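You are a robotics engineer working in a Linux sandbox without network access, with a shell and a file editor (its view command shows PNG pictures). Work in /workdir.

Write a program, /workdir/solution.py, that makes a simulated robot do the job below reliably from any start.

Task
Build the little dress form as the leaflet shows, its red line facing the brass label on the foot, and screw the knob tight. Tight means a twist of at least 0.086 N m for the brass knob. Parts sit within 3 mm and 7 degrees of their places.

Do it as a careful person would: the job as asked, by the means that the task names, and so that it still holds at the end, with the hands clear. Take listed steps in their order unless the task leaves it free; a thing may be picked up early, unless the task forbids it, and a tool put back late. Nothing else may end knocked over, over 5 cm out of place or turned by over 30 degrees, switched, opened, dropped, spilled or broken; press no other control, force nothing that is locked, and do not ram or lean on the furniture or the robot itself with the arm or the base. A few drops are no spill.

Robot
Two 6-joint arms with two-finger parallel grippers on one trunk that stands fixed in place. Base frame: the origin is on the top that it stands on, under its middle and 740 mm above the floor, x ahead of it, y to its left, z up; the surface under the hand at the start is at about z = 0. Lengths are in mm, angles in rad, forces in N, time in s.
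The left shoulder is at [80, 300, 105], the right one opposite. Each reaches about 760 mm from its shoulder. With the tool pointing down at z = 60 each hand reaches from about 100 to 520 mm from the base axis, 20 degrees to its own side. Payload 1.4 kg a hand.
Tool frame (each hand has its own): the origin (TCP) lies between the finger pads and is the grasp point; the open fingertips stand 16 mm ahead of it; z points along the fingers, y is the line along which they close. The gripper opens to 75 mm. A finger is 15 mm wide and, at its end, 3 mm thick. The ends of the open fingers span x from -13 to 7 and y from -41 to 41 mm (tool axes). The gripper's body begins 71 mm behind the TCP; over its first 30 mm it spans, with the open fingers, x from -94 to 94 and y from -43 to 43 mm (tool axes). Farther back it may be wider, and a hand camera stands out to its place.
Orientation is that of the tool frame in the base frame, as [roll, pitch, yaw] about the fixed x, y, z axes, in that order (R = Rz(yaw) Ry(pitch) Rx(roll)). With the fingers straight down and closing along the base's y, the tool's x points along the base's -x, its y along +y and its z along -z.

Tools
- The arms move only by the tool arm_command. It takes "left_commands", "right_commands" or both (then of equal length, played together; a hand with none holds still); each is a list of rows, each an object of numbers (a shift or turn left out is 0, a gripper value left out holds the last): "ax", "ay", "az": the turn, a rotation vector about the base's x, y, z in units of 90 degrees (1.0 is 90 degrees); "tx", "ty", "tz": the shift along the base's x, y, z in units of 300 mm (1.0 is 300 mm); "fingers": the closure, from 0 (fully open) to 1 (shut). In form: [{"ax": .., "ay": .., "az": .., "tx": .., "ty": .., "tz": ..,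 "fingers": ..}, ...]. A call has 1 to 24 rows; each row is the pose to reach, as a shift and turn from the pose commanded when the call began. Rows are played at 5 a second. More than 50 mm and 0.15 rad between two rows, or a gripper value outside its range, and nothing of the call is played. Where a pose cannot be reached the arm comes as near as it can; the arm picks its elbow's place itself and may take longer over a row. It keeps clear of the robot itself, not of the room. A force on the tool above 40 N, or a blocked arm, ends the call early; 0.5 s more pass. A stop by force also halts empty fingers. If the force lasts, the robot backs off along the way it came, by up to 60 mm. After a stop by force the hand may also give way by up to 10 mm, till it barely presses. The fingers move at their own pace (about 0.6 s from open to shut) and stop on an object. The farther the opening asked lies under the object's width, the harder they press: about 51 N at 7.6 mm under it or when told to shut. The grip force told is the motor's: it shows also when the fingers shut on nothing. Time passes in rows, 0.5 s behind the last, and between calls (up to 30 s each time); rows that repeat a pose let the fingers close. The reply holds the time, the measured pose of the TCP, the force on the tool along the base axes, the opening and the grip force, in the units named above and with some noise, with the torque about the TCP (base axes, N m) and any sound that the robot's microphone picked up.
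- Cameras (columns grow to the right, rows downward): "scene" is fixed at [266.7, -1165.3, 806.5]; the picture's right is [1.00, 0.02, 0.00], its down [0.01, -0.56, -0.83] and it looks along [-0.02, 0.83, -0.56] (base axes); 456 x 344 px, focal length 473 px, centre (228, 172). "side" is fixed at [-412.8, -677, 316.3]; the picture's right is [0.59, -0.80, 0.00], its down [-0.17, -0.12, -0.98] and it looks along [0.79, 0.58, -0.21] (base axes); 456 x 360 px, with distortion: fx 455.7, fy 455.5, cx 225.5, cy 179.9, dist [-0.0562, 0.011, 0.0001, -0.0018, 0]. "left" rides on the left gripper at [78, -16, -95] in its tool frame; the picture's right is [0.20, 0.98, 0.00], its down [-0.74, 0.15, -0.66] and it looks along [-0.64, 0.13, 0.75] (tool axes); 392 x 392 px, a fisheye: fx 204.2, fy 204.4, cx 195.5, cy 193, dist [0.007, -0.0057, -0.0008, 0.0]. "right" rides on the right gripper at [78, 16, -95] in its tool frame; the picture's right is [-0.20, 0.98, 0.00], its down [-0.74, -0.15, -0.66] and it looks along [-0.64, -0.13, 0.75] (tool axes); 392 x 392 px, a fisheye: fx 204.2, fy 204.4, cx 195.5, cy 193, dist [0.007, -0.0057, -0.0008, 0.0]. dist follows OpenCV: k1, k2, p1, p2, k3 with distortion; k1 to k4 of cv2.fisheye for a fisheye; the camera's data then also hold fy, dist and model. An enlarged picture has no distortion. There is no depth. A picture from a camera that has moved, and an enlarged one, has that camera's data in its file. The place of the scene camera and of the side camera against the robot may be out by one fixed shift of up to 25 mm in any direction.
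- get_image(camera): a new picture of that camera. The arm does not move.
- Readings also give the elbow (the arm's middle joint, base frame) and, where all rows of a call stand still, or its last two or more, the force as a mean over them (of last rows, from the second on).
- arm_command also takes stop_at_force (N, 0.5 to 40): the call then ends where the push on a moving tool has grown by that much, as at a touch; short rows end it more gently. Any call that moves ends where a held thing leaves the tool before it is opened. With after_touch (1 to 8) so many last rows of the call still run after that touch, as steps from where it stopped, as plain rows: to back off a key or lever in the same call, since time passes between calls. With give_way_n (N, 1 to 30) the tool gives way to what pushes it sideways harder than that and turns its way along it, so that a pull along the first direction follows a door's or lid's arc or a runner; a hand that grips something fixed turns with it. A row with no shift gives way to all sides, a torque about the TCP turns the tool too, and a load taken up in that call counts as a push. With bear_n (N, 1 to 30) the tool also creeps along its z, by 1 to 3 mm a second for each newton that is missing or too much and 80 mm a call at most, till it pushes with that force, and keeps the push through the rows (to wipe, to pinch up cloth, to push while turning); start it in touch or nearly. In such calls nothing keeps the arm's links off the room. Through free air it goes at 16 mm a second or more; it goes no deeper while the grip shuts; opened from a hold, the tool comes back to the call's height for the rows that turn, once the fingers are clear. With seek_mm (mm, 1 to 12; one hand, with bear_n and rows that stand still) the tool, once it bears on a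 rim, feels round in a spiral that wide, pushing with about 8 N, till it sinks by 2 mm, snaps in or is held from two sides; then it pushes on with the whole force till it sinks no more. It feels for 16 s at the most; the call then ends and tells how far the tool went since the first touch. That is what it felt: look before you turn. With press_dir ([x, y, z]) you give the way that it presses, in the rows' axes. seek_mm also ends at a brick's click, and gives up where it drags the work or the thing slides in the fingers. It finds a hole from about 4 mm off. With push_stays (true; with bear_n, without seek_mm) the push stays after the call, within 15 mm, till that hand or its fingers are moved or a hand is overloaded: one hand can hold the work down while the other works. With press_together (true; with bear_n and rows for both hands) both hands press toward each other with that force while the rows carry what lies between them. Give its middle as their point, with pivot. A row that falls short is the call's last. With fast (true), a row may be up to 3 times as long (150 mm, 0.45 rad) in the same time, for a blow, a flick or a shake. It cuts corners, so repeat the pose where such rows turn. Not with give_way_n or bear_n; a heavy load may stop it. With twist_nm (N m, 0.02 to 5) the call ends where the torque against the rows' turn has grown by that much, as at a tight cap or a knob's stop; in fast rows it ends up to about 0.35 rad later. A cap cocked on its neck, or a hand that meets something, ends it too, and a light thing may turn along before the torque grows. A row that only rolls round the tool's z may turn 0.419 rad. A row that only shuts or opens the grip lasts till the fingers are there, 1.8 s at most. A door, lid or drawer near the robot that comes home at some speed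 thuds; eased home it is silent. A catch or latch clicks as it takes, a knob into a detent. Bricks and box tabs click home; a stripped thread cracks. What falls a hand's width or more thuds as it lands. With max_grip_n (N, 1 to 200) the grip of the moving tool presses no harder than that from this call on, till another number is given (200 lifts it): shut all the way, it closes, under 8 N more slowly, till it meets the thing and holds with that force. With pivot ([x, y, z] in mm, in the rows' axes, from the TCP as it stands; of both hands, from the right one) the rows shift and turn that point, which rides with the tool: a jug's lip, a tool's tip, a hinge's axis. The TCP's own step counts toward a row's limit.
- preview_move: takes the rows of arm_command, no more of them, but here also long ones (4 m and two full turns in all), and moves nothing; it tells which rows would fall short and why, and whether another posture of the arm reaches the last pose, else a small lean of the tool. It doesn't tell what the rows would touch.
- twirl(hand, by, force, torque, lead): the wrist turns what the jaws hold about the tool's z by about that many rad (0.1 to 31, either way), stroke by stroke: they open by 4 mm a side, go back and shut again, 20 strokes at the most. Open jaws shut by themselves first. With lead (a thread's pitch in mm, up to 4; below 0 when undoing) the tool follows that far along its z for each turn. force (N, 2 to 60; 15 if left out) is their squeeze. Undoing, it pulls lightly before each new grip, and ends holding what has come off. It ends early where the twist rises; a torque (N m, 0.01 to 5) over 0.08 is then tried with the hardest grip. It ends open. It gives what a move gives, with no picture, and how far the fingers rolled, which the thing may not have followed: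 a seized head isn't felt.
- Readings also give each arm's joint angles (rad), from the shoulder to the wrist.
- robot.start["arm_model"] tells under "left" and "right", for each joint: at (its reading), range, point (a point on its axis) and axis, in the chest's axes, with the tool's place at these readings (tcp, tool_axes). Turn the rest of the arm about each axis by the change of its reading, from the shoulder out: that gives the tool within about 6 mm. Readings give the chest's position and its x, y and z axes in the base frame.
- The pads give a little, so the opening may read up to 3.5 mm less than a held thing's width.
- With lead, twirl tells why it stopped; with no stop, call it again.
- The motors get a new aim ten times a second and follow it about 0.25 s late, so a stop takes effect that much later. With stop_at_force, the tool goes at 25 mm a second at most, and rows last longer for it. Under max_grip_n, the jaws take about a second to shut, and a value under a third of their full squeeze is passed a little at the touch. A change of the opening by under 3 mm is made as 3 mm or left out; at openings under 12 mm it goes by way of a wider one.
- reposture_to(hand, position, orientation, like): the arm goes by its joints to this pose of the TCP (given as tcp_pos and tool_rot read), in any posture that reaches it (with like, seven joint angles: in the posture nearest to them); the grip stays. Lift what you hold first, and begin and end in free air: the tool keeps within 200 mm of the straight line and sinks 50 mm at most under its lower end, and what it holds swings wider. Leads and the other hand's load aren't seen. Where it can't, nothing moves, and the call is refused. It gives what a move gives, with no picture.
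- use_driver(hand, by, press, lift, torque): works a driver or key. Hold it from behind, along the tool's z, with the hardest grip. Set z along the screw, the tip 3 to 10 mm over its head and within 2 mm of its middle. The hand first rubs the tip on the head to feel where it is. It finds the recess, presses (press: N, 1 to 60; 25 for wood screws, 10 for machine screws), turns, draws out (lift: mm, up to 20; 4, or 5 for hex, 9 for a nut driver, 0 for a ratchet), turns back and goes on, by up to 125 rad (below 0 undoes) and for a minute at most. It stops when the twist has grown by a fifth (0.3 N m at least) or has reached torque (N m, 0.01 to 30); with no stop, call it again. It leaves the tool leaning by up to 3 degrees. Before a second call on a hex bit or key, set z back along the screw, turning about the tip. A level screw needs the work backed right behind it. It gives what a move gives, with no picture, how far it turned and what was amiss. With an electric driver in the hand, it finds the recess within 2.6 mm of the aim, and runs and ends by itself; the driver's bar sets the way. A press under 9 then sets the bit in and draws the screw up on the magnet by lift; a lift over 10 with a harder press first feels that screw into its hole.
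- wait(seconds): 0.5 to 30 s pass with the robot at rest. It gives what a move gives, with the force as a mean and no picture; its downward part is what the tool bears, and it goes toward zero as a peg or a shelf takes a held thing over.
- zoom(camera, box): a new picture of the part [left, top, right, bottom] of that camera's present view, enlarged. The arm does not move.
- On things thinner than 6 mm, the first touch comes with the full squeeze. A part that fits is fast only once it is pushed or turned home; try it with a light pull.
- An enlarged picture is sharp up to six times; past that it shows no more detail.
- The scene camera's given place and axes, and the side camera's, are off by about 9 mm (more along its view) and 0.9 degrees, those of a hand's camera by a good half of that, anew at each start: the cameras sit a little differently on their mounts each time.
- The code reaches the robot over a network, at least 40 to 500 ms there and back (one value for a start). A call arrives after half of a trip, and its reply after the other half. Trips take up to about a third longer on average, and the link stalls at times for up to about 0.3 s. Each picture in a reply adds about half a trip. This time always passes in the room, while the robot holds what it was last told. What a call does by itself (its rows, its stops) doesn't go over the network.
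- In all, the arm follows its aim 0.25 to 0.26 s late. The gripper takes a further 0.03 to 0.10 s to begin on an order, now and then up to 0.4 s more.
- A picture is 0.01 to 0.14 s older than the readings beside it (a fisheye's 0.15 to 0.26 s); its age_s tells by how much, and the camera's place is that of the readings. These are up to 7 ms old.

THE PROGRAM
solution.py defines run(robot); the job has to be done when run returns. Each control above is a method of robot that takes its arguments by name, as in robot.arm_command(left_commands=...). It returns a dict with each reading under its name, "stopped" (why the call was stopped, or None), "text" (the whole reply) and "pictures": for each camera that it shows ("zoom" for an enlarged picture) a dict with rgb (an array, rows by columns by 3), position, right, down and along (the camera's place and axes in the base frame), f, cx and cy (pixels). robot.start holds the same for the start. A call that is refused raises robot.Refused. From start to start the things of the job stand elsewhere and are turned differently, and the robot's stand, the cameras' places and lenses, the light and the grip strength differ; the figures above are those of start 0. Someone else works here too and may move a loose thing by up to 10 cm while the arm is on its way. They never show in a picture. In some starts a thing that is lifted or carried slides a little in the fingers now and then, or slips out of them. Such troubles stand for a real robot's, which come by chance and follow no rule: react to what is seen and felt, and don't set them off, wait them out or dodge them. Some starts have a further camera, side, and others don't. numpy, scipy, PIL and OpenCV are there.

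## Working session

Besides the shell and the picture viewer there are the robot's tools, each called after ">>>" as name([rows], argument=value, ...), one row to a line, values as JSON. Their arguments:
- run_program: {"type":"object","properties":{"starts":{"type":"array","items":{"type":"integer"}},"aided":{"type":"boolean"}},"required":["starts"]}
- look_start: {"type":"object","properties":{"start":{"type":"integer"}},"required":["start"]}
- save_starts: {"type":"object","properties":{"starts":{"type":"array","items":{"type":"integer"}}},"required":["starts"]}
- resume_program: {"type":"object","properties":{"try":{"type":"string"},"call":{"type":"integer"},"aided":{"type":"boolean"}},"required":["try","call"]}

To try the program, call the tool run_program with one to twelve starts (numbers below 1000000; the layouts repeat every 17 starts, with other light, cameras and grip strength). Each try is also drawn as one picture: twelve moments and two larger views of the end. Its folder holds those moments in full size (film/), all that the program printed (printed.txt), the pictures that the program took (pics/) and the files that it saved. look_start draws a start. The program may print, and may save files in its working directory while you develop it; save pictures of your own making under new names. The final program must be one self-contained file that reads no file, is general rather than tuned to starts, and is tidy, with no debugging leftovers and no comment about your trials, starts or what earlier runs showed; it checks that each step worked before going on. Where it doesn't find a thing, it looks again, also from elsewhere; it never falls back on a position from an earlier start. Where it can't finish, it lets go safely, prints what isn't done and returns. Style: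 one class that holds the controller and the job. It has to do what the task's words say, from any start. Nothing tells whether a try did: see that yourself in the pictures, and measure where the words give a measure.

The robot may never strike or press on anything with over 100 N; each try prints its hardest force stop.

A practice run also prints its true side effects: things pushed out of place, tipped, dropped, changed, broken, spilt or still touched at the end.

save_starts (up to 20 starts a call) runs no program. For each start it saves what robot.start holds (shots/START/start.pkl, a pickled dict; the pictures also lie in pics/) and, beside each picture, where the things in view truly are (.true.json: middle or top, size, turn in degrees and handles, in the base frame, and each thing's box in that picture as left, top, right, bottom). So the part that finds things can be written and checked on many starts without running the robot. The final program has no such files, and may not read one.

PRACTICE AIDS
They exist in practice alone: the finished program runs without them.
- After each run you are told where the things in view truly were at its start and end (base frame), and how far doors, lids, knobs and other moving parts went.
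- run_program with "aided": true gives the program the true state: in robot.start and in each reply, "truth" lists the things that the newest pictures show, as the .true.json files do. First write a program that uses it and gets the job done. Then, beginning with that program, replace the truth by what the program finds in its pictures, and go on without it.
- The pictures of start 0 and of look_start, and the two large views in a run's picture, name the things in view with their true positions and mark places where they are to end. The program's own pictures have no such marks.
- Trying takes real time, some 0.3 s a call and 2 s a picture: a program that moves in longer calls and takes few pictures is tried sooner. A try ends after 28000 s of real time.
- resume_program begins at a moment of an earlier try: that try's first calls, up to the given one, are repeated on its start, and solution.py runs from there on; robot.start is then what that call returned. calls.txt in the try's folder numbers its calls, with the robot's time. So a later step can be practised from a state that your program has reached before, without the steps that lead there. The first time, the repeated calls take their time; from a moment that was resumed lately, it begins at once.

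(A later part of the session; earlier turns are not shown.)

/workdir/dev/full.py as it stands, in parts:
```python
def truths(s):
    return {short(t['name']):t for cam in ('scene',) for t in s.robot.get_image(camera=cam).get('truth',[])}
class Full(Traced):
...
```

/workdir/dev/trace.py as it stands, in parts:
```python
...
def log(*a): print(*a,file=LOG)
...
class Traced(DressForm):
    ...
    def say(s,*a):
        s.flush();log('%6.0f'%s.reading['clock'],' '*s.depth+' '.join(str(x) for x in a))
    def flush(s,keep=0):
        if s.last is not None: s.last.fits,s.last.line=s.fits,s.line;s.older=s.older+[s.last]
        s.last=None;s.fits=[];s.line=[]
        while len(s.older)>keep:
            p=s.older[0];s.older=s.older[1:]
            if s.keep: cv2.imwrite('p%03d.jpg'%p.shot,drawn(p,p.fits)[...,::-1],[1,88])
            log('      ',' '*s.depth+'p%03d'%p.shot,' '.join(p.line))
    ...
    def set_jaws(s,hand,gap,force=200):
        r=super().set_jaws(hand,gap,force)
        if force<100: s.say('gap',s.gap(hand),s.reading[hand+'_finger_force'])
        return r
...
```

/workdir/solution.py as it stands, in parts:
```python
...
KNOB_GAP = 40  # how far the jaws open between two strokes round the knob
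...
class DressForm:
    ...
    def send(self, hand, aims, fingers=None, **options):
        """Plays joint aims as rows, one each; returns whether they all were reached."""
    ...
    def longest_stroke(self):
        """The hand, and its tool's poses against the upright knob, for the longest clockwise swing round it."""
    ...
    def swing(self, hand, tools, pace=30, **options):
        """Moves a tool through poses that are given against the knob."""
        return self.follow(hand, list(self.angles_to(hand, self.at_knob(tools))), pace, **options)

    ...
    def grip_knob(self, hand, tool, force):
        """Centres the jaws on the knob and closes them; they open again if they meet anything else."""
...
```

```bash
cd /workdir && cat src/g_handle.py
```

```text
    # ------------------------------------------------------------ handling parts

    def hold(self, name, hand):
        """Notes that a part now rides with a tool."""
        (tool, of_tool), (part, of_part) = self.tool(hand), self.part(name)
        frame = inverse(tool) @ part
        self.believe(name, frame, IN_JAWS, of_part - adjoint(inverse(frame)) @ of_tool)
        self.holder[name], self.rested[name] = hand, part
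        self.upset.add(name)

    def let_go(self, name):
        frame, jacobian = self.part(name)
        self.believe(name, frame, np.zeros(6), jacobian)
        hand = self.holder.pop(name)
        self.set_jaws(hand, opening(self.gap(hand)))

    def lose(self, name):
        """Forgets where a part is, but for a hint where to look first."""
        self.hints[name] = self.part(name)[0][:3, 3]
        if name in self.holder:
            self.set_jaws(self.holder.pop(name), OPEN_GAP)
        for lost in self.built if name == 'foot' else [name]:
            del self.poses[lost]

    def lift(self, hand, height):
        return any(self.glide(hand, at(z=share * height) @ self.tool(hand)[0], 5, learn=0) for share in (1, 0.6, 0.3))

    def back_off(self, hand):
        tool = self.tool(hand)[0]
        return any(self.glide(hand, at(z=lift) @ tool @ at(z=-35), learn=0) for lift in (30, 12, 0))

    def reach_for(self, hand, tool):
        return any(self.travel(hand, self.angles_to(hand, at(z=lift) @ tool @ at(z=-35))) for lift in (30, 12, 0))

    def still_held(self, name):
        """Measures how a part sits in the jaws now; it is given up as lost if they are empty."""
        hand = self.holder[name]
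        if self.gap(hand) < 2 or self.reading[hand + '_finger_force'] < 0.5:
            self.lose(name)
            return False
        for scale in (0.6, 5):
            self.doubt(name, scale * IN_JAWS)
            if self.look_at(hand, [name], self.corners(name, 3 * scale + 6))[0]:
                break
        return True

    def bring(self, name, frame):
        """Carries a held part to a pose in free air, going on if it has only slid in the jaws."""
        hand = self.holder[name]
        for _ in range(3):
            around = {n: f[:2, 3] for n, f in self.poses.items() if n != name}
            arrived = self.approach(hand, frame @ inverse(self.poses[name]))
            if not self.still_held(name) or any(n not in self.poses or np.hypot(*(self.poses[n][:2, 3] - xy)) > 15
                                                for n, xy in around.items()):
                return False
            if arrived:
                return True
        return False

    def confirm(self, hand, name):
        """Measures a loose part closely; it is given up as lost if it is not near where it was."""
        for shift in (0.5, 5):
            self.doubt(name, on_table(self.poses[name], shift, shift / 50))
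            if self.look_at(hand, [name], self.corners(name, 5 + shift))[0]:
                return True
        self.lose(name)
        return False

    def close_on(self, hand, name, width):
        """Grips a part; if it is not felt between the jaws, they open again."""
        if name == 'ring':
            felt = self.close_on_felt(hand)
        else:
            self.set_jaws(hand, 0, 30)
            felt = -9 < self.gap(hand) - width < 3
        if felt:
            self.hold(name, hand)
        else:
            self.set_jaws(hand, opening(width))
            self.doubt(name, IN_JAWS if name in self.holder else on_table(self.poses[name], 3, 0.1))
        return felt

    def close_on_felt(self, hand):
        """Seeks the opening at which the ring is held, but not squashed so that its bore would bind."""
        gap = FELT_GAP
        for _ in range(12):
            self.set_jaws(hand, gap, 30)
            excess = self.reading[hand + '_finger_force'] - 1.55
            if abs(excess) < 0.6:
                return True
            gap += np.clip(excess / 4, -0.4, 0.4)
            self.set_jaws(hand, FELT_GAP + 10)
        return False

    def pick(self, name, plan):
        hand, curl = plan.hand, curl_for(name, self.poses[name])

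        def grip(height):
            return withdrawn(self.poses[name] @ plan.grip, height, curl)

        self.park(self.other(hand))
        self.set_jaws(hand, opening(plan.width))
        if not (self.approach(hand, grip(HOVER)) and self.confirm(hand, name)):
            return False
        if not (self.glide(hand, grip(HOVER - 10)) and self.glide(hand, grip(7), rest=2) and self.confirm(hand, name)
                and self.glide(hand, grip(0), 4) and self.close_on(hand, name, plan.width)):
            self.back_off(hand)
            return False
        self.glide(hand, withdrawn(self.tool(hand)[0], HOVER, curl or None))
        return self.still_held(name)

    def set_down(self, name, place):
        hand = self.holder[name]
        if not (self.bring(name, at(z=HOVER) @ place) and self.glide(hand, at(z=8) @ place @ inverse(self.poses[name]), 10)):
            return False
        for _ in range(4):
            if self.press(hand, DOWN, 4, 2) < 8:
                break
        self.let_go(name)
        self.believe(name, place, on_table(place, 2, 0.04))
        self.back_off(hand)
        self.regain(hand)
        return True

    def put_aside(self, name):
        """Sets a held part down where it came from, or in a free place; failing that, the other hand takes it."""
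        hand, home = self.holder[name], self.rested[name]
        self.park(self.other(hand))
        lowest = carry(home, np.vstack([solid.points for solid in self.shapes[name]]))[:, 2].min()
        places = [home[None]] if lowest < 8 and self.room_at(name, home[:3, 3]) > 30 else []
        places = np.concatenate(places + [self.free_places(name, lying) for lying in {False, name == 'knob'}])
        places = (places[:, None] @ at(yaw=np.arange(0, 360 if name in ROUND else 1, 15) * DEG)).reshape(-1, 4, 4)
        scores = self.rate(hand, places @ inverse(self.poses[name]), [0, HOVER], opening(self.gap(hand)), near=[])
        if scores.any():
            self.set_down(name, places[np.argmax(np.minimum(scores, 0.4))])
        else:
            self.hand_over(name)

    def hand_over(self, name):
        """Passes a held part to the other hand, for a grip that it cannot be given on the table."""
        giver, plan = self.holder[name], self.meeting(name)
        taker = self.other(giver)
        require(plan, f'the {name} cannot be passed to the other hand')

        def grip(back):
            return self.part(name)[0] @ plan.grip @ at(z=-back)

        def in_sight():
            return self.still_held(name) and self.look_at(taker, [name], self.corners(name, 10))[0]

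        self.park(taker)
        self.set_jaws(taker, opening(plan.width))
        if not (self.travel(giver, plan.offer) and self.still_held(name)
                and self.travel(taker, self.angles_to(taker, grip(70)))):
            return
        taken = (all(in_sight() and self.glide(taker, grip(back), pace, rest=2) for back, pace in ((32, 12), (12, 6), (0, 4)))
                 and self.close_on(taker, name, plan.width))
        free = giver if taken else taker
        if taken:
            self.set_jaws(giver, opening(self.gap(giver)))
        self.glide(free, self.tool(free)[0] @ at(z=-35), 8, learn=0)
        self.park(free)
        if name in self.holder and self.still_held(name) and taken and plan.onward:
            self.put_on(name)

    # ------------------------------------------------------------ building

    def watch_from_aside(self, hand, target, postures=(), whim=(0, 0, 0)):
        """Brings the other hand's camera to see a point at right angles to this hand's; returns the hands that see it."""
        across = unit(np.cross(self.tool(hand, True)[0][:3, 3] - target, [0, 0, 1]))

        def prefer(toward):
            return 1.5 * np.abs(toward @ across) + toward[:, 2].clip(max=0.1) + toward @ whim

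        points = target + np.array([[0, 0, -25], [0, 0, 20]])
        found = self.take_view(self.other(hand), points, (-25, 60), (125, 420), prefer, postures)
        return [hand, self.other(hand)] if found else [hand]

    def watch(self, name, hands):
        """Measures a held part against the one whose peg takes it; true if a camera saw both."""
        peg = PEG[name]
        tip = self.poses[peg] @ at(z=PEG_TIP[peg])
        around = carry(tip, np.array([[0, 0, -50.0]])) if peg in ('foot', 'shoulder') else self.corners(peg)
        pictures = {hand: self.picture(hand, np.vstack([self.corners(name), around])) for hand in hands}
        seen = []
        for fine in (False, True):
            self.doubt(name, 0.05 * IN_JAWS)
            shape = 'stud' if fine and peg == 'shoulder' else peg
            self.doubt(peg, ON_STACK * {'foot': 0.01, 'stud': 0.2}.get(shape, 0.05))
            seen += [[self.measure(name, hand, picture, fine=fine), self.measure(peg, hand, picture, fine=fine, shape=shape)]
                     for hand, picture in pictures.items()]
        return any(map(all, seen))

    def watch_anew(self, name, hands):
        """Looks again with less trust; if that fails too, the topmost section is no longer taken to be in place."""
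        self.doubt(PEG[name], ON_STACK)
        seen = self.still_held(name) and self.watch(name, hands)
        if not seen and name in self.holder and PEG[name] == self.built[-1] != 'foot':
            self.lose(self.built.pop())
        return seen

    def align(self, name, turn, hands):
        """Steers a held part until it hangs just over its peg; every approach scatters, so it may take many."""
        def goal(height):
            seat, tip = self.seat(name)
            return seat @ at(z=tip + height, yaw=turn)

        def misplaced(height):
            miss = step_of(inverse(goal(height)) @ self.part(name)[0])
            off = np.hypot(*miss[:2]) + 4 * np.hypot(*miss[3:5]) + (name not in ROUND) * 8 * abs(miss[5])
            return max(off, abs(miss[2]) / 4)

        for attempt in range(40):
            allowed = 0.5 + 0.015 * attempt
            pressed = attempt and misplaced(7.5) < allowed + 0.2
            if pressed:
                self.press(hands[0], unit((goal(1) - self.part(name)[0])[:3, 3]), 2, 2)
            if attempt % 8 == 0 or misplaced(2.5) < allowed:
                if not (self.watch(name, hands) or self.watch_anew(name, hands)):
                    return False
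                if attempt and misplaced(2.5) < allowed + 0.1:
                    return True
            if pressed:
                self.lift(hands[0], 9)
                self.regain(hands[0])
            if not self.settle(hands[0], goal(7.5) @ inverse(self.poses[name]), max(0.3, 1 / (attempt + 1))):
                return False
        return False

    def lower(self, name, turn, hands):
        """Slides an aligned part down its peg, twisting it a little if it catches; false if it does not go on."""
        hand, tip = hands[0], self.seat(name)[1]

        def height():
            return self.misplacement(name)[2]

        def aside():
            return np.hypot(*self.misplacement(name)[:2])

        def onward(rows, force):
            way = self.seat(name)[0] @ at(z=height() - 25) - self.part(name)[0]
            return self.press(hand, unit(way[:3, 3]), rows, force)

        onward(3, 2)
        for twist in [0] if name in ROUND else [0, 2.5, -2.5, 4, -4]:
            if height() > tip - ENTERED and aside() < 2.5:
                goal = self.seat(name)[0] @ at(z=tip - 4.5, yaw=turn + twist * DEG)
                self.glide(hand, goal @ inverse(self.poses[name]), 3, learn=0)
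                if tip - ENTERED < height() < tip - 2.3:
                    onward(2, 2)
        if height() > tip - ENTERED or aside() > 3.5:
            self.doubt(name, IN_JAWS)
            self.doubt(PEG[name], ON_STACK * (PEG[name] != 'foot'))
            seen = self.watch(name, hands)
            threaded = name == 'knob' and height() < tip - 2.5 and aside() < 2  # lifting it would lift the shoulder
            if not (threaded or seen and height() < tip - 3 and aside() < 1.5):
                return False
        while height() > 1 and aside() < 4.5 and onward(int(np.clip(height() / 3.2 + 1, 2, 6)), 3) > 1:
            pass
        return aside() < 4.5 or height() < tip - 7

    def misplacement(self, name):
        """A part's shift and turn against its place on the stack."""
        return step_of(inverse(self.seat(name)[0]) @ self.part(name)[0])

    def expect_seated(self, name, spread=(0.5, 0.5, 2.5, 0.03, 0.03, 0.03), height=0.0):
        seat, (peg, of_peg) = self.seat(name)[0] @ at(z=height), self.part(PEG[name])
        self.believe(name, seat, spread, adjoint(inverse(seat) @ peg) @ of_peg)

    def seek_on_stack(self, name, hands):
        """Measures a part that may lie on the stack; it counts as missing if it is not seen there."""
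        self.expect_seated(name)
        for spread in (0, 1):
            self.doubt(name, spread * np.array([3, 3, 12, 0.12, 0.12, 0.1]))
            pictures = {hand: self.picture(hand, self.corners(name, 12 + 20 * spread)) for hand in hands}
            for hand, picture in pictures.items():
                self.measure(PEG[name], hand, picture)
            seen = [self.measure(name, hand, picture, 0.65 + 0.1 * spread) for hand, picture in pictures.items()]
            if any(seen) and self.misplacement(name)[2] > -3:
                return
        del self.poses[name]

    def seated(self, name):
        """Whether a part lies properly on the one below it; the knob at first rests on the end of its thread."""
        miss = self.misplacement(name)
        return np.hypot(*miss[:2]) < 2 and -1.5 < miss[2] < (7.5 if name == 'knob' else 1.5) and np.hypot(*miss[3:5]) < 0.05

    def put_on(self, name):
        """Carries a held part to the stack and sets it on its peg."""
        hand = self.holder[name]
        seat, tip = self.seat(name)
        turns = self.spins(name, seat)
        tools = seat @ at(yaw=turns) @ inverse(self.poses[name])
        scores = self.rate(hand, tools, [0, tip + ARRIVAL[-1]], opening(self.gap(hand)), near=self.built[-2:] + [PEG[name]])
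        turn = turns[scores.argmax()]
        stops = seat @ at(z=tip + ARRIVAL, yaw=turn)
        room = self.joint_room(hand, self.angles_to(hand, stops @ inverse(self.poses[name])))
        if not self.bring(name, stops[np.argmax(room.clip(max=0.05))]):
            return
        whim = np.zeros(3)
        for twist in np.radians([0, 0, 5, -5, 0, 5, -5]):
            if twist == 0:
                hands = self.watch_from_aside(hand, (seat @ at(z=tip))[:3, 3], whim=whim)
                whim = np.r_[0.5 * self.random.normal(size=2), name in KEYED]  # turns show better from above
            if not self.align(name, turn + twist, hands):
                break
            if self.lower(name, turn + twist, hands):
                self.hints[name] = seat[:3, 3]
                self.let_go(name)
                self.back_off(hand)
                self.regain(hand)
                return self.seek_on_stack(name, hands)
            self.lift(hand, 12)
            self.regain(hand)
            self.doubt(name, IN_JAWS * [0.5, 0.5, 0.5, 0.5, 0.5, 2])
            self.doubt(PEG[name], ON_STACK * (PEG[name] != 'foot'))
        self.lift(hand, 25)
```

```bash
cd /workdir && cat src/h_job.py src/z_run.py; cat dev/full.py
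```

```text
    # ------------------------------------------------------------ screwing the knob

    def longest_stroke(self):
        """The hand, and its tool's poses against the upright knob, for the longest clockwise swing round it."""
        strokes = []
        for hand in SIDES:
            for tilt in (80, 70, 90):
                tools = at(z=KNOB_GRIP) @ pointing(np.arange(180, -180, -5) * DEG, tilt * DEG) @ at(z=-9)
                able = self.rate(hand, self.at_knob(tools), [-5, 5], KNOB_GAP, near=ORDER[-4:-1], moved='knob') > 0.5
                strokes += [(hand, tools[first:last]) for first, last in runs_of(able)]
        hand, tools = max(strokes, key=lambda stroke: len(stroke[1]), default=(None, ()))
        require(len(tools) > 11, 'neither hand can turn the knob')
        spare = max(2, (len(tools) - 19) // 2)
        return hand, tools[spare:-spare]

    def at_knob(self, tools):
        return at(*self.poses['knob'][:3, 3]) @ tools

    def swing(self, hand, tools, pace=30, **options):
        """Moves a tool through poses that are given against the knob."""
        return self.follow(hand, list(self.angles_to(hand, self.at_knob(tools))), pace, **options)

    def knob_gap(self, hand):
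        """Measures the top of the stack; returns the gap under the knob, which is infinite if it is not seen."""
        for spread in (0.5, 2, 5):
            self.doubt('shoulder', [spread, spread, spread / 10, 0.004, 0.004, 0.03])
            for name in ORDER[-3:]:
                self.doubt(name, [0.2, 0.2, spread / (1 if name == 'knob' else 10), 0.002, 0.002, 0])
            if all(self.look_at(hand, ORDER[-3:])[1:]):
                return self.misplacement('knob')[2] - self.misplacement('disc')[2]
        return np.inf

    def go_to_knob(self, hand, tool):
        self.set_jaws(hand, KNOB_GAP)
        return (self.reach_for(hand, self.at_knob(tool)) and self.knob_gap(hand) < 10
                and self.glide(hand, self.at_knob(tool)))

    def grip_knob(self, hand, tool, force):
        """Centres the jaws on the knob and closes them; they open again if they meet anything else."""
        for allowed in np.linspace(1, 1.4, 10):
            if self.knob_gap(hand) > 10:
                break
            miss = (inverse(self.at_knob(tool)) @ self.tool(hand)[0])[:3, 3]
            if np.abs(miss / [2.5, 1.2, 2.2]).max() < allowed:
                self.set_jaws(hand, 0, force)
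                if abs(self.gap(hand) - GRIP['knob'][2]) < 2.5:
                    return True
                self.set_jaws(hand, KNOB_GAP)
            self.swing(hand, tool[None], 4)
        return False

    def screw(self, hand, tools):
        """Turns the knob stroke by stroke; true once it is down on the disc and resists the twist."""
        torques, resisted, middle = [0.05] * 5, 0, len(tools) // 2
        for _ in range(900 // len(tools)):
            if not (self.swing(hand, tools[middle::-1], 45) and self.grip_knob(hand, tools[0], 30)):
                return False
            for reached in range(2, len(tools), 2):
                turned = self.swing(hand, at(z=-reached / 72) @ tools[reached - 1:reached + 1], learn=0.3)
                torques.append(self.reading[hand + '_wrist_torque'][2])
                tight = turned and min(torques[-2:]) > np.median(torques) + TWIST
                if tight or not turned:
                    reached = max(0, reached - 3)  # takes the strain off the arm and the stack
                    self.swing(hand, tools[reached:reached + 3][::-1], learn=0)
                    break
            self.set_jaws(hand, KNOB_GAP)
            resisted += tight * (3 if self.knob_gap(hand) < 1.2 else 1)
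            self.swing(hand, tools[np.linspace(reached, middle, 5).astype(int)], 45)
            if resisted >= 3:
                return True
        return False

    def inspect(self):
        """Measures the whole stack from two sides; returns each keyed part's shift and turn against the foot."""
        foot, sights = self.poses['foot'], []
        points = (foot @ at(z=[10, 120, 230]))[:, :3, 3]
        heights = {name: self.misplacement(name)[2] * (name == 'knob') for name in ORDER[3:]}

        def shows_turns(toward):
            x, y = unit(toward[:, :2] @ foot[:2, :2]).T
            return (np.abs(x * y) * 2 + (y < -0.4) - np.abs(toward[:, 2] - 0.35) + toward @ whim
                    - sum(3 * (toward @ sight) ** 2 for sight in sights))

        for attempt, hand in enumerate(list(SIDES) * 4):
            whim = 0.3 * (attempt // 2) * self.random.normal(size=3)
            if len(sights) < 2 and self.take_view(hand, points, (5, 50), (220, 420), shows_turns):
                if not sights:
                    self.doubt('foot', on_table(foot, 1, 0.04))
                    for name, height in heights.items():
                        self.expect_seated(name, ON_POST if name == 'plate' else ON_TENON, height)
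                seen = self.look_at(hand, ['foot'])
                for names in (KEYED[:3], KEYED[3:5], KEYED[5:]):
                    seen += self.look_at(hand, names, fine=True)
                if seen[0] and seen.count(True) >= len(KEYED):
                    sights.append(unit(self.tool(hand, True)[0][:3, 3] - points[1]))
            self.park(hand)
        require(sights, 'the stack cannot be seen for its check')
        plate, frames = self.misplacement('plate'), inverse(self.poses['plate']) @ [self.poses[n] for n in KEYED]
        return plate[:2] + frames[:, :2, 3], plate[5] + yaw_of(frames)

    def rock(self, hand, tool, shift, turn):
        """Screwing shifts and twists the stack by the play of its tenons; rocking it less and less takes that out."""
        if not self.grip_knob(hand, tool, 10):
            return
        centred = at(*self.poses['foot'][:2, :2] @ -shift)
        stops = np.array([turn, 13 * DEG, -9 * DEG, 4.5 * DEG, 0]) - turn
        for first, last in zip(stops, stops[1:]):
            self.swing(hand, centred @ at(yaw=np.linspace(first, last, 8)[1:]) @ tool, learn=0)
        self.set_jaws(hand, KNOB_GAP)
        self.swing(hand, centred @ at(yaw=np.linspace(stops[-1], 0, 5)) @ tool)

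    def finish(self):
        """Screws the knob tight and brings the sections in line, with a check of the stack before and after each."""
        tight = False
        for allowed in np.linspace(0.58, 0.95, 12):
            for hand in SIDES:
                self.park(hand)
            shifts, turns = self.inspect()
            if tight and max(np.hypot(*shifts.T).max() / OFF_PLACE, np.abs(turns).max() / OFF_LINE) < allowed:
                return
            hand, tools = self.longest_stroke()
            if self.go_to_knob(hand, tools[len(tools) // 2]):
                if tight:
                    self.rock(hand, tools[len(tools) // 2], shifts[-1], turns[-1])
                else:
                    tight = self.screw(hand, tools)
                self.back_off(hand)
        raise Unfinished('the sections are not in line' if tight else 'the knob does not get tight')

    # ------------------------------------------------------------ the job

    def advance(self, name, make_room):
        """Does the next step toward having a part on the stack, whatever became of the step before."""
        self.find_missing()
        if self.holder:
            return self.put_aside(*self.holder)
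        if self.seated(name):
            return self.built.append(name)
        if name in self.unread:
            return self.examine(name)
        crowding = [later for later in ORDER[len(self.built) + 1:] if make_room
                    and np.hypot(*(self.poses[later] - self.poses['foot'])[:2, 3]) < ELBOW_ROOM]
        plan = next(filter(None, map(self.plan, crowding + [name])), None)
        require(plan, f'neither hand can bring the {name} to the stack')
        if not self.pick(plan.name, plan):
            return
        if plan.way == 'stack':
            self.put_on(name)
        elif plan.way == 'table':
            self.set_down(plan.name, plan.place)
        else:
            self.hand_over(name)

    def build(self):
        if not self.poses:
            self.survey()
        steps = dict.fromkeys(ORDER, 0)
        while len(self.built) < len(ORDER):
            name = ORDER[len(self.built)]
            steps[name] += 1
            require(steps[name] < 30, f'the {name} does not go on')
            if steps[name] % 7 == 0 and name in self.poses and name not in self.holder and not self.seated(name):
                self.lose(name)  # what keeps failing may not lie as it is thought to
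            self.advance(name, steps[name] < 6)
        self.finish()

    def withdraw(self):
        """Sets down whatever is still held, and takes both hands out of the way."""
        for name in list(self.holder) * 4:
            if name in self.holder:
                self.put_aside(name)
        for hand in SIDES:
            if hand not in self.holder.values():
                self.set_jaws(hand, opening(self.gap(hand)))
                if self.clearance(hand, self.arms[hand].angles[None], self.gap(hand))[0] < 20:
                    self.back_off(hand)
                self.park(hand)


def run(robot):
    job = DressForm(robot)
    for step in (job.build, job.withdraw):
        try:
            step()
        except (Unfinished, robot.Refused) as trouble:
            left = [name for name in ORDER if name not in job.built]
            print(f'Not done: {trouble}.', f'Not on the stack: {", ".join(left)}.' if left else '')

def truths(s):
    return {short(t['name']):t for cam in ('scene',) for t in s.robot.get_image(camera=cam).get('truth',[])}
class Full(Traced):
    def lose(s,name):
        t=truths(s).get(name);s.say('TRUE',name,'held' if name in s.holder else '',s.part(name)[0][:3,3],t and (t['centre'],t['yaw'],'tilt',t['tilt']));super().lose(name)
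def run(robot):
    s=Full(robot);t=time.process_time()
    for step in (s.build,s.withdraw):
        try: step()
        except (Unfinished,robot.Refused) as e: print('NOT DONE',e);s.say('NOT DONE',e)
    s.say('end',s.mark(),'cpu %d'%(time.process_time()-t))
```

```bash
cd /workdir && for d in runs/059_start* runs/061_start*; do echo "$d: $(grep stroke $d/log.txt | tail -3 | sed 's/ F \[.*//; s/.*stroke//' | tr '\n' '|') $(grep inspect $d/log.txt | sed 's/.*twists \[//; s/\].*//' | awk '{printf "%s ", $NF}')"; done; cat dev/trace.py | head -80
```

```text
runs/059_start53:  4 2 -1 2 4 4 4 5 1| 0 2 6 0 4 4 3 4 3| 7 6 8 13 16 20| 0.2 -15.3 -15.6 0.7 0.8 
runs/059_start57:  5 3 4 5 4 6 4 4 3| 0 1 6 5 3 2 3 4 4| 5 6 8 11 14 20 26| 2.1 -19.1 3. -0.1 
runs/059_start59:  2 1 4 4 4 7 5 5 2| 9 6 5 2 6 6 7 5 5| 6 3 12 7 17 18| -0.3 -11.8 0.1 -3.9 
runs/059_start61:  2 4 3 5 7 3 2 5 6| 1 1 2 5 7 4 6 8 6| 4 7 7 7 12 18 18| 4. -15.8 0.8 
runs/059_start64:  2 8 5 4 4 4 0 5 6| 6 5 6 2 4 1 5 4 7| 7 12 10 12 22 28| 0.5 -24.2 -3. 5.2 0.4 2.1 1. 
runs/059_start65:  3 3 3 6 5 2 4 7 4| 6 8 5 6 2 5 7 3 5| 4 3 5 8 8 15 19 18| 5.5 -10.4 -13.1 -0.8 0.9 -0.8 
runs/059_start66:  2 5 5 6 0 4 3 8 7| 6 5 2 7 1 5 4 5 3| 8 7 5 12 18 16 10 17 27| 0.5 -14.6 -16.4 -0.6 1.2 0.8 
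runs/059_start67:  5 0 4 1 4 2 3 1| 4 5 5 5 6 12 14 12| 16 18| -2. -14.3 -14.1 -0.3 
runs/059_start68:  2 5 6 8 1 2 4 7 4| 6 3 6 2 2 5 2 1 4| 4 4 10 11 12 17 19| 4.8 -16. -12.6 -0.1 -1. -4.1 
runs/059_start69:  2 -1 7 4 5 1 7 3 5| 3 5 6 7 3 3 1 2 5| 7 5 7 11 16 21| 1.1 -18.3 3.2 0.3 
runs/059_start70:  1 2 5 8 6 5 3 1 3| 2 3 6 6 4 3 5 3 4| 5 3 13 11 18 24| 0.6 -11.7 -17.1 -2. 0.7 
runs/059_start71:  5 6 -1 7 3 3 3 3| 10 2 5 5 1 4 6 4| 2 5 10 12 15 20 26| 0.7 -16.2 -1.8 -0.1 -2.8 3.2 -1.4 0.9 -0.7 -0.4 2.4 -0.5 
runs/061_start72:  4 5 6 3 6 1 6 4 7| 4 2 5 4 6 3 5 2 6| 8 6 6 7 14 12 14 19 28| -0. -18.1 -0.7 
runs/061_start73:  3 1 9 4 7 7 4 3 8| 4 4 6 6 2 5 5 4 5| 3 3 5 10 12 19 21| 1.3 -16.2 -0.9 
runs/061_start74:  5 3 2 4 6 6 2 3 3| 9 5 4 3 3 7 1 5 -1| 6 3 9 13 16 21| 5.7 -15.5 -0.7 
runs/061_start76:  5 2 2 4 6 4 6 6 8| 1 4 6 1 4 9 6 4 5| 5 5 2 5 5 15 14 23 28| 3.1 -18.7 1.1 
runs/061_start77:  4 5 6 5 3 7 5 6 2| 6 4 6 4 4 2 4 5 3| 4 6 4 9 13 20 24| -0.4 -14.9 0.2 
runs/061_start78:  3 4 4 3 4 5 6 5 5| 5 3 7 5 4 7 5 3 1| 4 5 5 7 12 17 20| 4.6 -14.2 -1. 
runs/061_start80:  1 2 7 4 6 5 6 5 6| 4 6 6 10 12 14 13 13 26| 8 6 19 27| 1.1 -17.4 -1.5 
runs/061_start81:  1 9 4 2 7 1 3 5 6| 5 2 4 3 4 6 4 4 1| 6 3 8 11 20 23| -0.5 -17.2 -2. 0.6 
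runs/061_start83:  9 4 3 6 4 2 7 4 2| 5 4 3 9 7 6 6 6 5| 0 2 4 8 6 16 19 17| 0.9 -17.2 0.8 
runs/061_start84:  
runs/061_start85:  7 1 5 5 5 4 4 3 9| 3 5 1 -1 4 4 6 6 4| 4 7 4 6 15 17 16| 6.4 -14.8 2.6 
runs/061_start86:  4 6 5 7 0 5 3 4 3| 3 7 12 12 13 18 14 19 15| 15 22 27| 0.2 -19.1 -1.9 

import time
LOG=open('log.txt','w',buffering=1)
VIEWS=open('views.pkl','wb')
def log(*a): print(*a,file=LOG)
class Counted:
    def __init__(s,robot): s._r=robot;s.truth={};s.calls=0;s.start=robot.start;s.Refused=robot.Refused
    def __getattr__(s,k):
        def f(**a):
            s.calls+=1;r=getattr(s._r,k)(**a)
            if k in('zoom','get_image'): s.truth.update({short(t['name']):t for t in r.get('truth') or []})
            return r
        return f
SKIP=('send','take_reading','settle','robot','reading','last','fits','tried','shapes','finger','palm','line','views','older','used')
class Traced(DressForm):
    def __init__(s,robot):
        super().__init__(Counted(robot))
        if 'STATE' in globals():
            import base64,zlib
            s.robot.calls,d=pickle.loads(zlib.decompress(base64.b64decode(STATE)));s.__dict__.update(d);s.upset|=set(s.rested)
    def mark(s):
        import zlib
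        open('state%d.pkl'%s.robot.calls,'wb').write(zlib.compress(pickle.dumps((s.robot.calls,{k:v for k,v in s.__dict__.items() if k not in SKIP}))));return '#%d'%s.robot.calls
    depth=0;shots=0;keep=True;fits=[];last=None;line=[]
    def say(s,*a):
        s.flush();log('%6.0f'%s.reading['clock'],' '*s.depth+' '.join(str(x) for x in a))
    def flush(s,keep=0):
        if s.last is not None: s.last.fits,s.last.line=s.fits,s.line;s.older=s.older+[s.last]
        s.last=None;s.fits=[];s.line=[]
        while len(s.older)>keep:
            p=s.older[0];s.older=s.older[1:]
            if s.keep: cv2.imwrite('p%03d.jpg'%p.shot,drawn(p,p.fits)[...,::-1],[1,88])
            log('      ',' '*s.depth+'p%03d'%p.shot,' '.join(p.line))
    older=[]
    def picture(s,hand,points=None):
        s.flush(1);s.shots+=1;s.last=super().picture(hand,points);s.last.shot=s.shots;s.last.call=s.robot.calls;s.line=[hand[0]];return s.last
    def match(s,*a):
        f=super().match(*a);s.tried.append(f);return f
    tried=[];record=True
    def measure(s,name,hand,picture,least=0.55,fine=False,shape=None):
        shape=shape if shape!=name else None;s.tried=[];s.used=None;s.jumped=False
        if s.record:
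            frame,J=s.in_view(name,hand);ids={id(x):(n,i) for n,v in s.shapes.items() for i,x in enumerate(v) if n!='stud'};ids[id(s.finger)]='finger';ids[id(s.palm)]='palm'
            rec=(picture.call,name,shape,hand,name in s.holder,frame,J@s.cov@J.T,[(ids[id(x)],b.astype(np.float32),g) for x,b,g in s.blockers(hand,shape or name)],s.arms[hand].table,s.leeway(name))
        s.inside=True;r=super().measure(name,hand,picture,least,fine,shape);s.inside=False
        f=s.used or max([f for f in s.tried if f],key=lambda f:f.quality,default=None)
        if f and s.record and picture.lens is None: pickle.dump(rec+(f.quality,f.change),VIEWS);VIEWS.flush()
        if f:
            if picture is s.last: s.fits=[g for g in s.fits if getattr(g,'name',0)!=name]+[f]
            else: picture.fits=[g for g in picture.fits if getattr(g,'name',0)!=name]+[f]
            f.name=name;(s.line if picture is s.last else picture.line).append('%s%s %.2f'%({True:'~' if s.jumped else '',False:'!',None:'?'}[r],(shape or name)[:4],f.quality))
        return r
    inside=False
    def doubt(s,name,spread):
        s.jumped=s.inside;super().doubt(name,spread)
    def absorb(s,fit,J):
        s.used=fit;super().absorb(fit,J)
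    def take_reading(s,reply):
        super().take_reading(reply)
        if reply.get('stopped'): s.say('STOPPED',reply['stopped'])
        if 'out of reach' in reply['text']: s.say('OUT OF REACH')
        if 'leant' in reply['text']: s.say('LEANT')
        for l in reply['text'].split('\n'):
            if 'sound' in l.lower() or 'heard' in l.lower(): s.say('SOUND',l[:150])
    def rel(s,name):
        return (step_of(inverse(s.seat(name)[0])@s.part(name)[0]@at(yaw=0 if name not in ROUND+('plate',) else -np.round(yaw_of(inverse(s.seat(name)[0])@s.part(name)[0])/(15*DEG))*15*DEG))*[1,1,1,57.3,57.3,57.3])
    def watch(s,name,hands):
        r=super().watch(name,hands);t=s.robot.truth;e=''
        if name in KEYED[1:] and name in t and PEG[name] in t: e='yawerr %s %.0f'%(name,(s.rel(name)[5]-t[name]['yaw']+t[PEG[name]]['yaw']+90)%180-90)
        s.say('watch',r,s.rel(name),'F',s.reading[hands[0]+'_contact_force'],e);return r
    def seek_on_stack(s,name,hands):
        super().seek_on_stack(name,hands);s.say('seated',name in s.poses and s.seated(name),name in s.poses and s.rel(name))
    def set_jaws(s,hand,gap,force=200):
        r=super().set_jaws(hand,gap,force)
        if force<100: s.say('gap',s.gap(hand),s.reading[hand+'_finger_force'])
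        return r
    def press(s,hand,*a,**k):
        r=super().press(hand,*a,**k);n=[n for n in s.holder if s.holder[n]==hand];s.say('press',a[1:],k or '','%.1f'%r,n and 'foot' in s.poses and s.rel(n[0]),'F',s.reading[hand+'_contact_force']);return r
    def glide(s,hand,tool,pace=15.,**k):
        r=super().glide(hand,tool,pace,**k);n=[n for n in s.holder if s.holder[n]==hand]
```

```bash
cd /workdir && ./mk && awk 'length>120{print FILENAME": "FNR": "length}' src/*.py | wc -l; time ./dry 2>&1 | tail -20
```

```text
23
0 310 211 17s l19 l19
1 311 211 18s midr>:0.41 r19 r19
2 298 205 20s knol:0.58 r19 r19
3 273 193 16s noroute-travel busl:0.58 shor>:0.43 shol:0.51 r19 r19
4 280 199 14s l19 l19
5 286 199 18s necr:0.36 disr:0.27 r20 r20
6 296 202 16s NOWATCH necl:0.56 disl>:0.48 disl:0.58 knol>:0.36 r20 r20
7 286 199 20s knor>:0.35 r20 r20
8 282 199 18s necl:0.37 disl:0.38 l20 l20
9 246 181 9s wail:0.51 l20 l20
10 294 202 18s noroute-travel noroute-travel shor>:0.45 shor:0.53 NOWATCH r19 r19
11 285 199 18s l19 l19
12 310 211 18s l20 l20
13 282 199 15s hipl:0.56 shol>:0.44 shol:0.52 knol>:0.45 r19 r19
14 285 199 17s shol:0.48 l19 l19
15 285 199 15s r20 r20
16 310 211 22s l19 l19
real	2m35.431s
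user	4m38.372s
sys	0m15.966s
```

```bash
cd /workdir && ls -lt dev | head -50; grep -l -i 'undo\|loosen\|unscrew' dev/*.py; sed -n 80,140p dev/trace.py; ./lg 61 85 | tail -12
```

```text
total 144
-rw-r--r-- 1 agent agent 8892 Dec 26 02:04 trace.py
-rw-r--r-- 1 agent agent 2368 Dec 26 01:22 drop2.py
-rw-r--r-- 1 agent agent 1181 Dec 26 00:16 y4.py
-rw-r--r-- 1 agent agent 1091 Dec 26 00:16 drop.py
-rw-r--r-- 1 agent agent  387 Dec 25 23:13 r1.py
-rw-r--r-- 1 agent agent 2021 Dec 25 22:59 x3.py
-rw-r--r-- 1 agent agent  837 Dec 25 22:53 x2.py
-rw-r--r-- 1 agent agent  936 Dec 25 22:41 x1.py
-rw-r--r-- 1 agent agent  388 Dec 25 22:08 r2.py
-rw-r--r-- 1 agent agent 1418 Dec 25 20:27 y3.py
-rw-r--r-- 1 agent agent  479 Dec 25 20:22 y2.py
-rw-r--r-- 1 agent agent  622 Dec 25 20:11 y1.py
-rw-r--r-- 1 agent agent  599 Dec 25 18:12 full.py
-rw-r--r-- 1 agent agent 1079 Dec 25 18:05 s1.py
-rw-r--r-- 1 agent agent 3146 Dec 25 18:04 tools.py
-rw-r--r-- 1 agent agent  537 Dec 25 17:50 k4.py
-rw-r--r-- 1 agent agent 1488 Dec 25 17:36 k3.py
-rw-r--r-- 1 agent agent 1477 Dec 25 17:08 k2.py
-rw-r--r-- 1 agent agent   85 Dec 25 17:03 k1.py
-rw-r--r-- 1 agent agent  213 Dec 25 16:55 x4.py
-rw-r--r-- 1 agent agent  980 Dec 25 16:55 aid.py
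-rw-r--r-- 1 agent agent 1153 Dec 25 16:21 x7.py
-rw-r--r-- 1 agent agent 1085 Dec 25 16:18 x6.py
-rw-r--r-- 1 agent agent 1469 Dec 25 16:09 x5.py
-rw-r--r-- 1 agent agent 1134 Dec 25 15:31 e3.py
-rw-r--r-- 1 agent agent 4860 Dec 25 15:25 geo0.py
-rw-r--r-- 1 agent agent 8400 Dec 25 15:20 vis.py
-rw-r--r-- 1 agent agent 3248 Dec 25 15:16 e2.py
-rw-r--r-- 1 agent agent 2995 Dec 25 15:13 e1.py
-rw-r--r-- 1 agent agent 5572 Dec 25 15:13 lib0.py
        r=super().glide(hand,tool,pace,**k);n=[n for n in s.holder if s.holder[n]==hand]
        if pace==3 or not r: s.say('glide',r,n and 'foot' in s.poses and s.rel(n[0]),'F',s.reading[hand+'_contact_force'])
        return r
    def plan(s,name):
        m=s.mark();p=super().plan(name)
        s.say('plan',name,m,s.poses[name][:3,3],p and '%s tilt %d w %.0f score %.2f'%(p.hand,180-tilt_of(p.grip)/DEG,p.width,p.score),p and p.way,p and p.way=='table' and p.place[:2,3]);return p
def traced(name,always):
    f=getattr(DressForm,name)
    def g(s,*a,**k):
        if always: s.say(name,*[x for x in a if isinstance(x,str)],s.mark());s.depth+=1
        r=f(s,*a,**k)
        if always: s.depth-=1
        if r is False or (r is None and name in('viewpoint','route')): s.say(name,'FAILED',*[x for x in a if isinstance(x,str)])
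        return r
    setattr(Traced,name,g)
for n in 'pick set_down put_on lose survey screw hand_over put_aside examine'.split():
    if hasattr(DressForm,n): traced(n,True)
for n in 'move settle align lower still_held take_view route confirm'.split():
    if hasattr(DressForm,n): traced(n,False)
def logged(name,fmt):
    f=getattr(DressForm,name)
    def g(s,*a,**k):
        r=f(s,*a,**k);x=fmt(s,r,a,k)
        if x: s.say(name,*x)
        return r
    setattr(Traced,name,g)
logged('knob_gap',lambda s,r,a,k:['%.2f'%r,s.poses['knob'][:3,3],(s.tool(a[0])[0]@at(z=9)-s.poses['knob'])[:3,3]])
def true_offsets(s):
    t=s.robot.truth
    if not all(n in t for n in KEYED+['foot','knob']): return ''
    F=at(*t['foot']['centre'],yaw=t['foot']['yaw']*DEG);o=[]
    for n in KEYED:
        P=np.vstack([x.points for x in s.shapes[n]]);o.append((inverse(F)@at(*t[n]['centre'],yaw=t[n]['yaw']*DEG)@at(y=-(P[:,1].min()+P[:,1].max())/2))[:2,3])
    return 'knob %d true %s max %.1f yaws %s'%((t['knob']['yaw']-t['shoulder']['yaw'])%360,o[-1],np.hypot(*np.array(o).T).max(),[int((t[n]['yaw']-t['foot']['yaw']+(90 if n=='plate' else 180))%(180 if n=='plate' else 360)-(90 if n=='plate' else 180)) for n in KEYED])
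logged('inspect',lambda s,r,a,k:['twists',np.round(r[1]/DEG,1),r[0][-1],'max %.1f'%np.hypot(*r[0].T).max(),true_offsets(s)])
def _swing(s,hand,tools,pace=30,**k):
    r=DressForm.swing(s,hand,tools,pace,**k)
    if k.get('learn')==0.3: s.tq=s.tq+['%d'%(s.reading[hand+'_wrist_torque'][2]*100)+'!'*(not r)];s.ff=s.reading[hand+'_contact_force']
    elif s.tq: s.say('stroke',' '.join(s.tq),'F',s.ff);s.tq=[]
    return r
Traced.swing=_swing;Traced.tq=[]
traced('rock',True);traced('finish',True);traced('grip_knob',False);traced('go_to_knob',False)
def _fit_anew(s,name,spot,hand,picture):
    s.tried=[];t=DressForm.fit_anew(s,name,spot,hand,picture)
    if t.quality>.5: s.fits.append(t.fit)
    s.line.append('<%s %d,%d q%.2f t%d%s>'%(name[:4],*spot,t.quality,tilt_of(t.seed)/DEG,'L'*int(t.slack.any())));return t
Traced.fit_anew=_fit_anew
logged('map_table',lambda s,r,a,k:[s.wall,np.array(s.cards).tolist()])
_move=Traced.move
def _move2(s,hand,goal,pace=40.):
    r=_move(s,hand,goal,pace)
    if r:
        e=s.arms[hand].errors;d=(true_tool(hand,s.arms[hand].angles,e)-true_tool(hand,goal,e))[:3,3]
        if np.linalg.norm(d)>7: s.say('arrive',hand,d)
    return r
Traced.move=_move2

def _front(s,name,hand,picture):
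    r=DressForm.front_shown(s,name,hand,picture)
    solid,frame,bl=s.shapes[name][0],s.in_view(name,hand)[0],s.blockers(hand,name)
    line=np.flatnonzero((solid.paints==PAINT['red'])&(np.roll(solid.paints,1)==PAINT['cream']));o=[]
  2020  arrive left [ 0.99  5.01 -8.45]
  2025  inspect twists [ -3.1  -5.   -7.7 -10.5 -11.4 -13.8 -14.8] [-1.15  0.62] max 1.3 knob 158 true [0.56 0.53] max 0.8 ya
  2033  arrive left [-5.24 -5.5   3.67]
  2033  knob_gap 0.17 [ 344.81 -126.68  281.96] [-22.53  24.97  53.63]
  2035  rock left #1264
  2035   knob_gap 0.16 [ 344.09 -127.05  281.92] [ 2.49  3.26 16.94]
  2037   knob_gap 0.06 [ 344.04 -127.08  281.88] [ 1.74  1.39 16.32]
  2039   knob_gap 0.06 [ 343.93 -127.23  281.93] [-1.33 -0.34 14.53]
  2044   gap 20.9 12.6
  2065  arrive left [-3.76  1.18  7.19]
  2094  inspect twists [ 0.4  0.3 -1.5 -0.6 -0.3  1.7  2.6] [-1.56  0.53] max 1.6 knob 159 true [-0.74  1.26] max 1.5 yaws [0
  2098 end #1298 cpu 117
```

```bash
cd /workdir && cat > dev/u1.py <<'E'

def run(robot):
    s=Full(robot)
    def true():
        t=truths(s)
        return 'knob-shoulder %s shoulder %s foot %s z %s'%((t['knob']['yaw']-t['shoulder']['yaw'])%360,t['shoulder']['yaw'],t.get('foot',{}).get('yaw'),t['knob']['centre'][2]) if 'knob' in t and 'shoulder' in t else str(list(t))
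    hand,tools=s.longest_stroke()
    s.say('n',len(tools),hand)
    mid=len(tools)//2
    def turn(idx,label):
        s.set_jaws(hand,KNOB_GAP)
        s.swing(hand,tools[np.linspace(turn.at,idx[0],6).astype(int)],45)
        s.say('grip',s.grip_knob(hand,tools[idx[0]],30))
        for i in idx[1:]:
            s.swing(hand,tools[i:i+1],learn=0.29)
            T=[s.reading[hand+'_wrist_torque'][2]]
            for _ in range(5):
                s.send(hand,[s.arms[hand].aim]);T.append(s.reading[hand+'_wrist_torque'][2])
            s.flush();log(label,i,'T %.3f +- %.3f'%(np.mean(T),np.std(T)),'first',T[0],true())
            turn.at=i
            if label=='do' and np.mean(T)>0.36: break
    turn.at=mid
    s.set_jaws(hand,KNOB_GAP)
    s.swing(hand,tools[mid][None])
    n=len(tools)
    turn(list(range(n-1,-1,-1)),'undo')
    turn(list(range(n-1,-1,-1)),'undo')
    turn(list(range(n)),'do')
    turn(list(range(n)),'do')
    turn(list(range(n-1,-1,-1)),'undo')
E
./mkr 61 85 1264 dev/tools.py dev/trace.py dev/full.py dev/u1.py; tail -c 300 solution.py | cut -c1-100
```

```text
OVMjzthM+WZFSbtaTLkph2+drlR6Dx583F9+w/M4fKv5zEP/OGys4nZf+/nzhdBzJk5/9iBn1S8f/1yTAJJ4NfzXbnNPt/n9tLBP
```

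>>> resume_program(try="061_start85", call=1264, aided=true)

```text
start 85: the program ran to its end; ended at 2699 s after 705 calls; force stops 0; side effects: form knob is still touched; picture: runs/064_start85/film.png
truly, at the start (base frame, mm): iron foot middle [349.0, -125.0, 42.0], turned 43.0 degrees; felt ring middle [518.0, -171.0, 9.0], turned -58.0 degrees; turned sleeve middle [225.0, -64.0, 18.0], turned 122.0 degrees; oval plate middle [243.0, 67.0, 11.0], turned -122.0 degrees; seat section middle [385.0, 365.0, 18.0], turned 20.0 degrees; hip section middle [407.0, -287.0, 19.0], turned 139.0 degrees; waist section middle [551.0, -76.0, 18.0], turned 98.0 degrees; midriff section middle [185.0, -246.0, 18.0], turned 168.0 degrees; bust section middle [465.0, 114.0, 20.0], turned -89.0 degrees; shoulder section middle [197.0, -402.0, 36.0], turned -118.0 degrees; neck section middle [334.0, 228.0, 9.0], turned 90.0 degrees; neck disc middle [510.0, 232.0, 5.0], turned 18.0 degrees; brass knob middle [377.0, -394.0, 11.0], turned -67.0 degrees; leaflet middle [655.0, 259.0, 133.0], turned -91.0 degrees; figure card middle [667.0, -283.0, 120.0], turned -93.0 degrees
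truly, at the end (base frame, mm): iron foot middle [349.0, -125.0, 42.0], turned 43.0 degrees; felt ring middle [350.0, -125.0, 29.0], turned -44.0 degrees; turned sleeve middle [349.0, -124.0, 56.0], turned 88.0 degrees; oval plate middle [349.0, -125.0, 85.0], turned -132.0 degrees; seat section middle [348.0, -123.0, 104.0], turned 50.0 degrees; hip section middle [348.0, -123.0, 131.0], turned 52.0 degrees; waist section middle [348.0, -124.0, 158.0], turned 55.0 degrees; midriff section middle [350.0, -125.0, 184.0], turned 57.0 degrees; bust section middle [352.0, -126.0, 212.0], turned 59.0 degrees; shoulder section middle [351.0, -125.0, 258.0], turned 61.0 degrees; neck section middle [349.0, -124.0, 263.0], turned 69.0 degrees; neck disc middle [348.0, -124.0, 277.0], turned -5.0 degrees; brass knob middle [348.0, -124.0, 296.0], turned -78.0 degrees; figure card middle [667.0, -283.0, 120.0], turned -93.0 degrees
```

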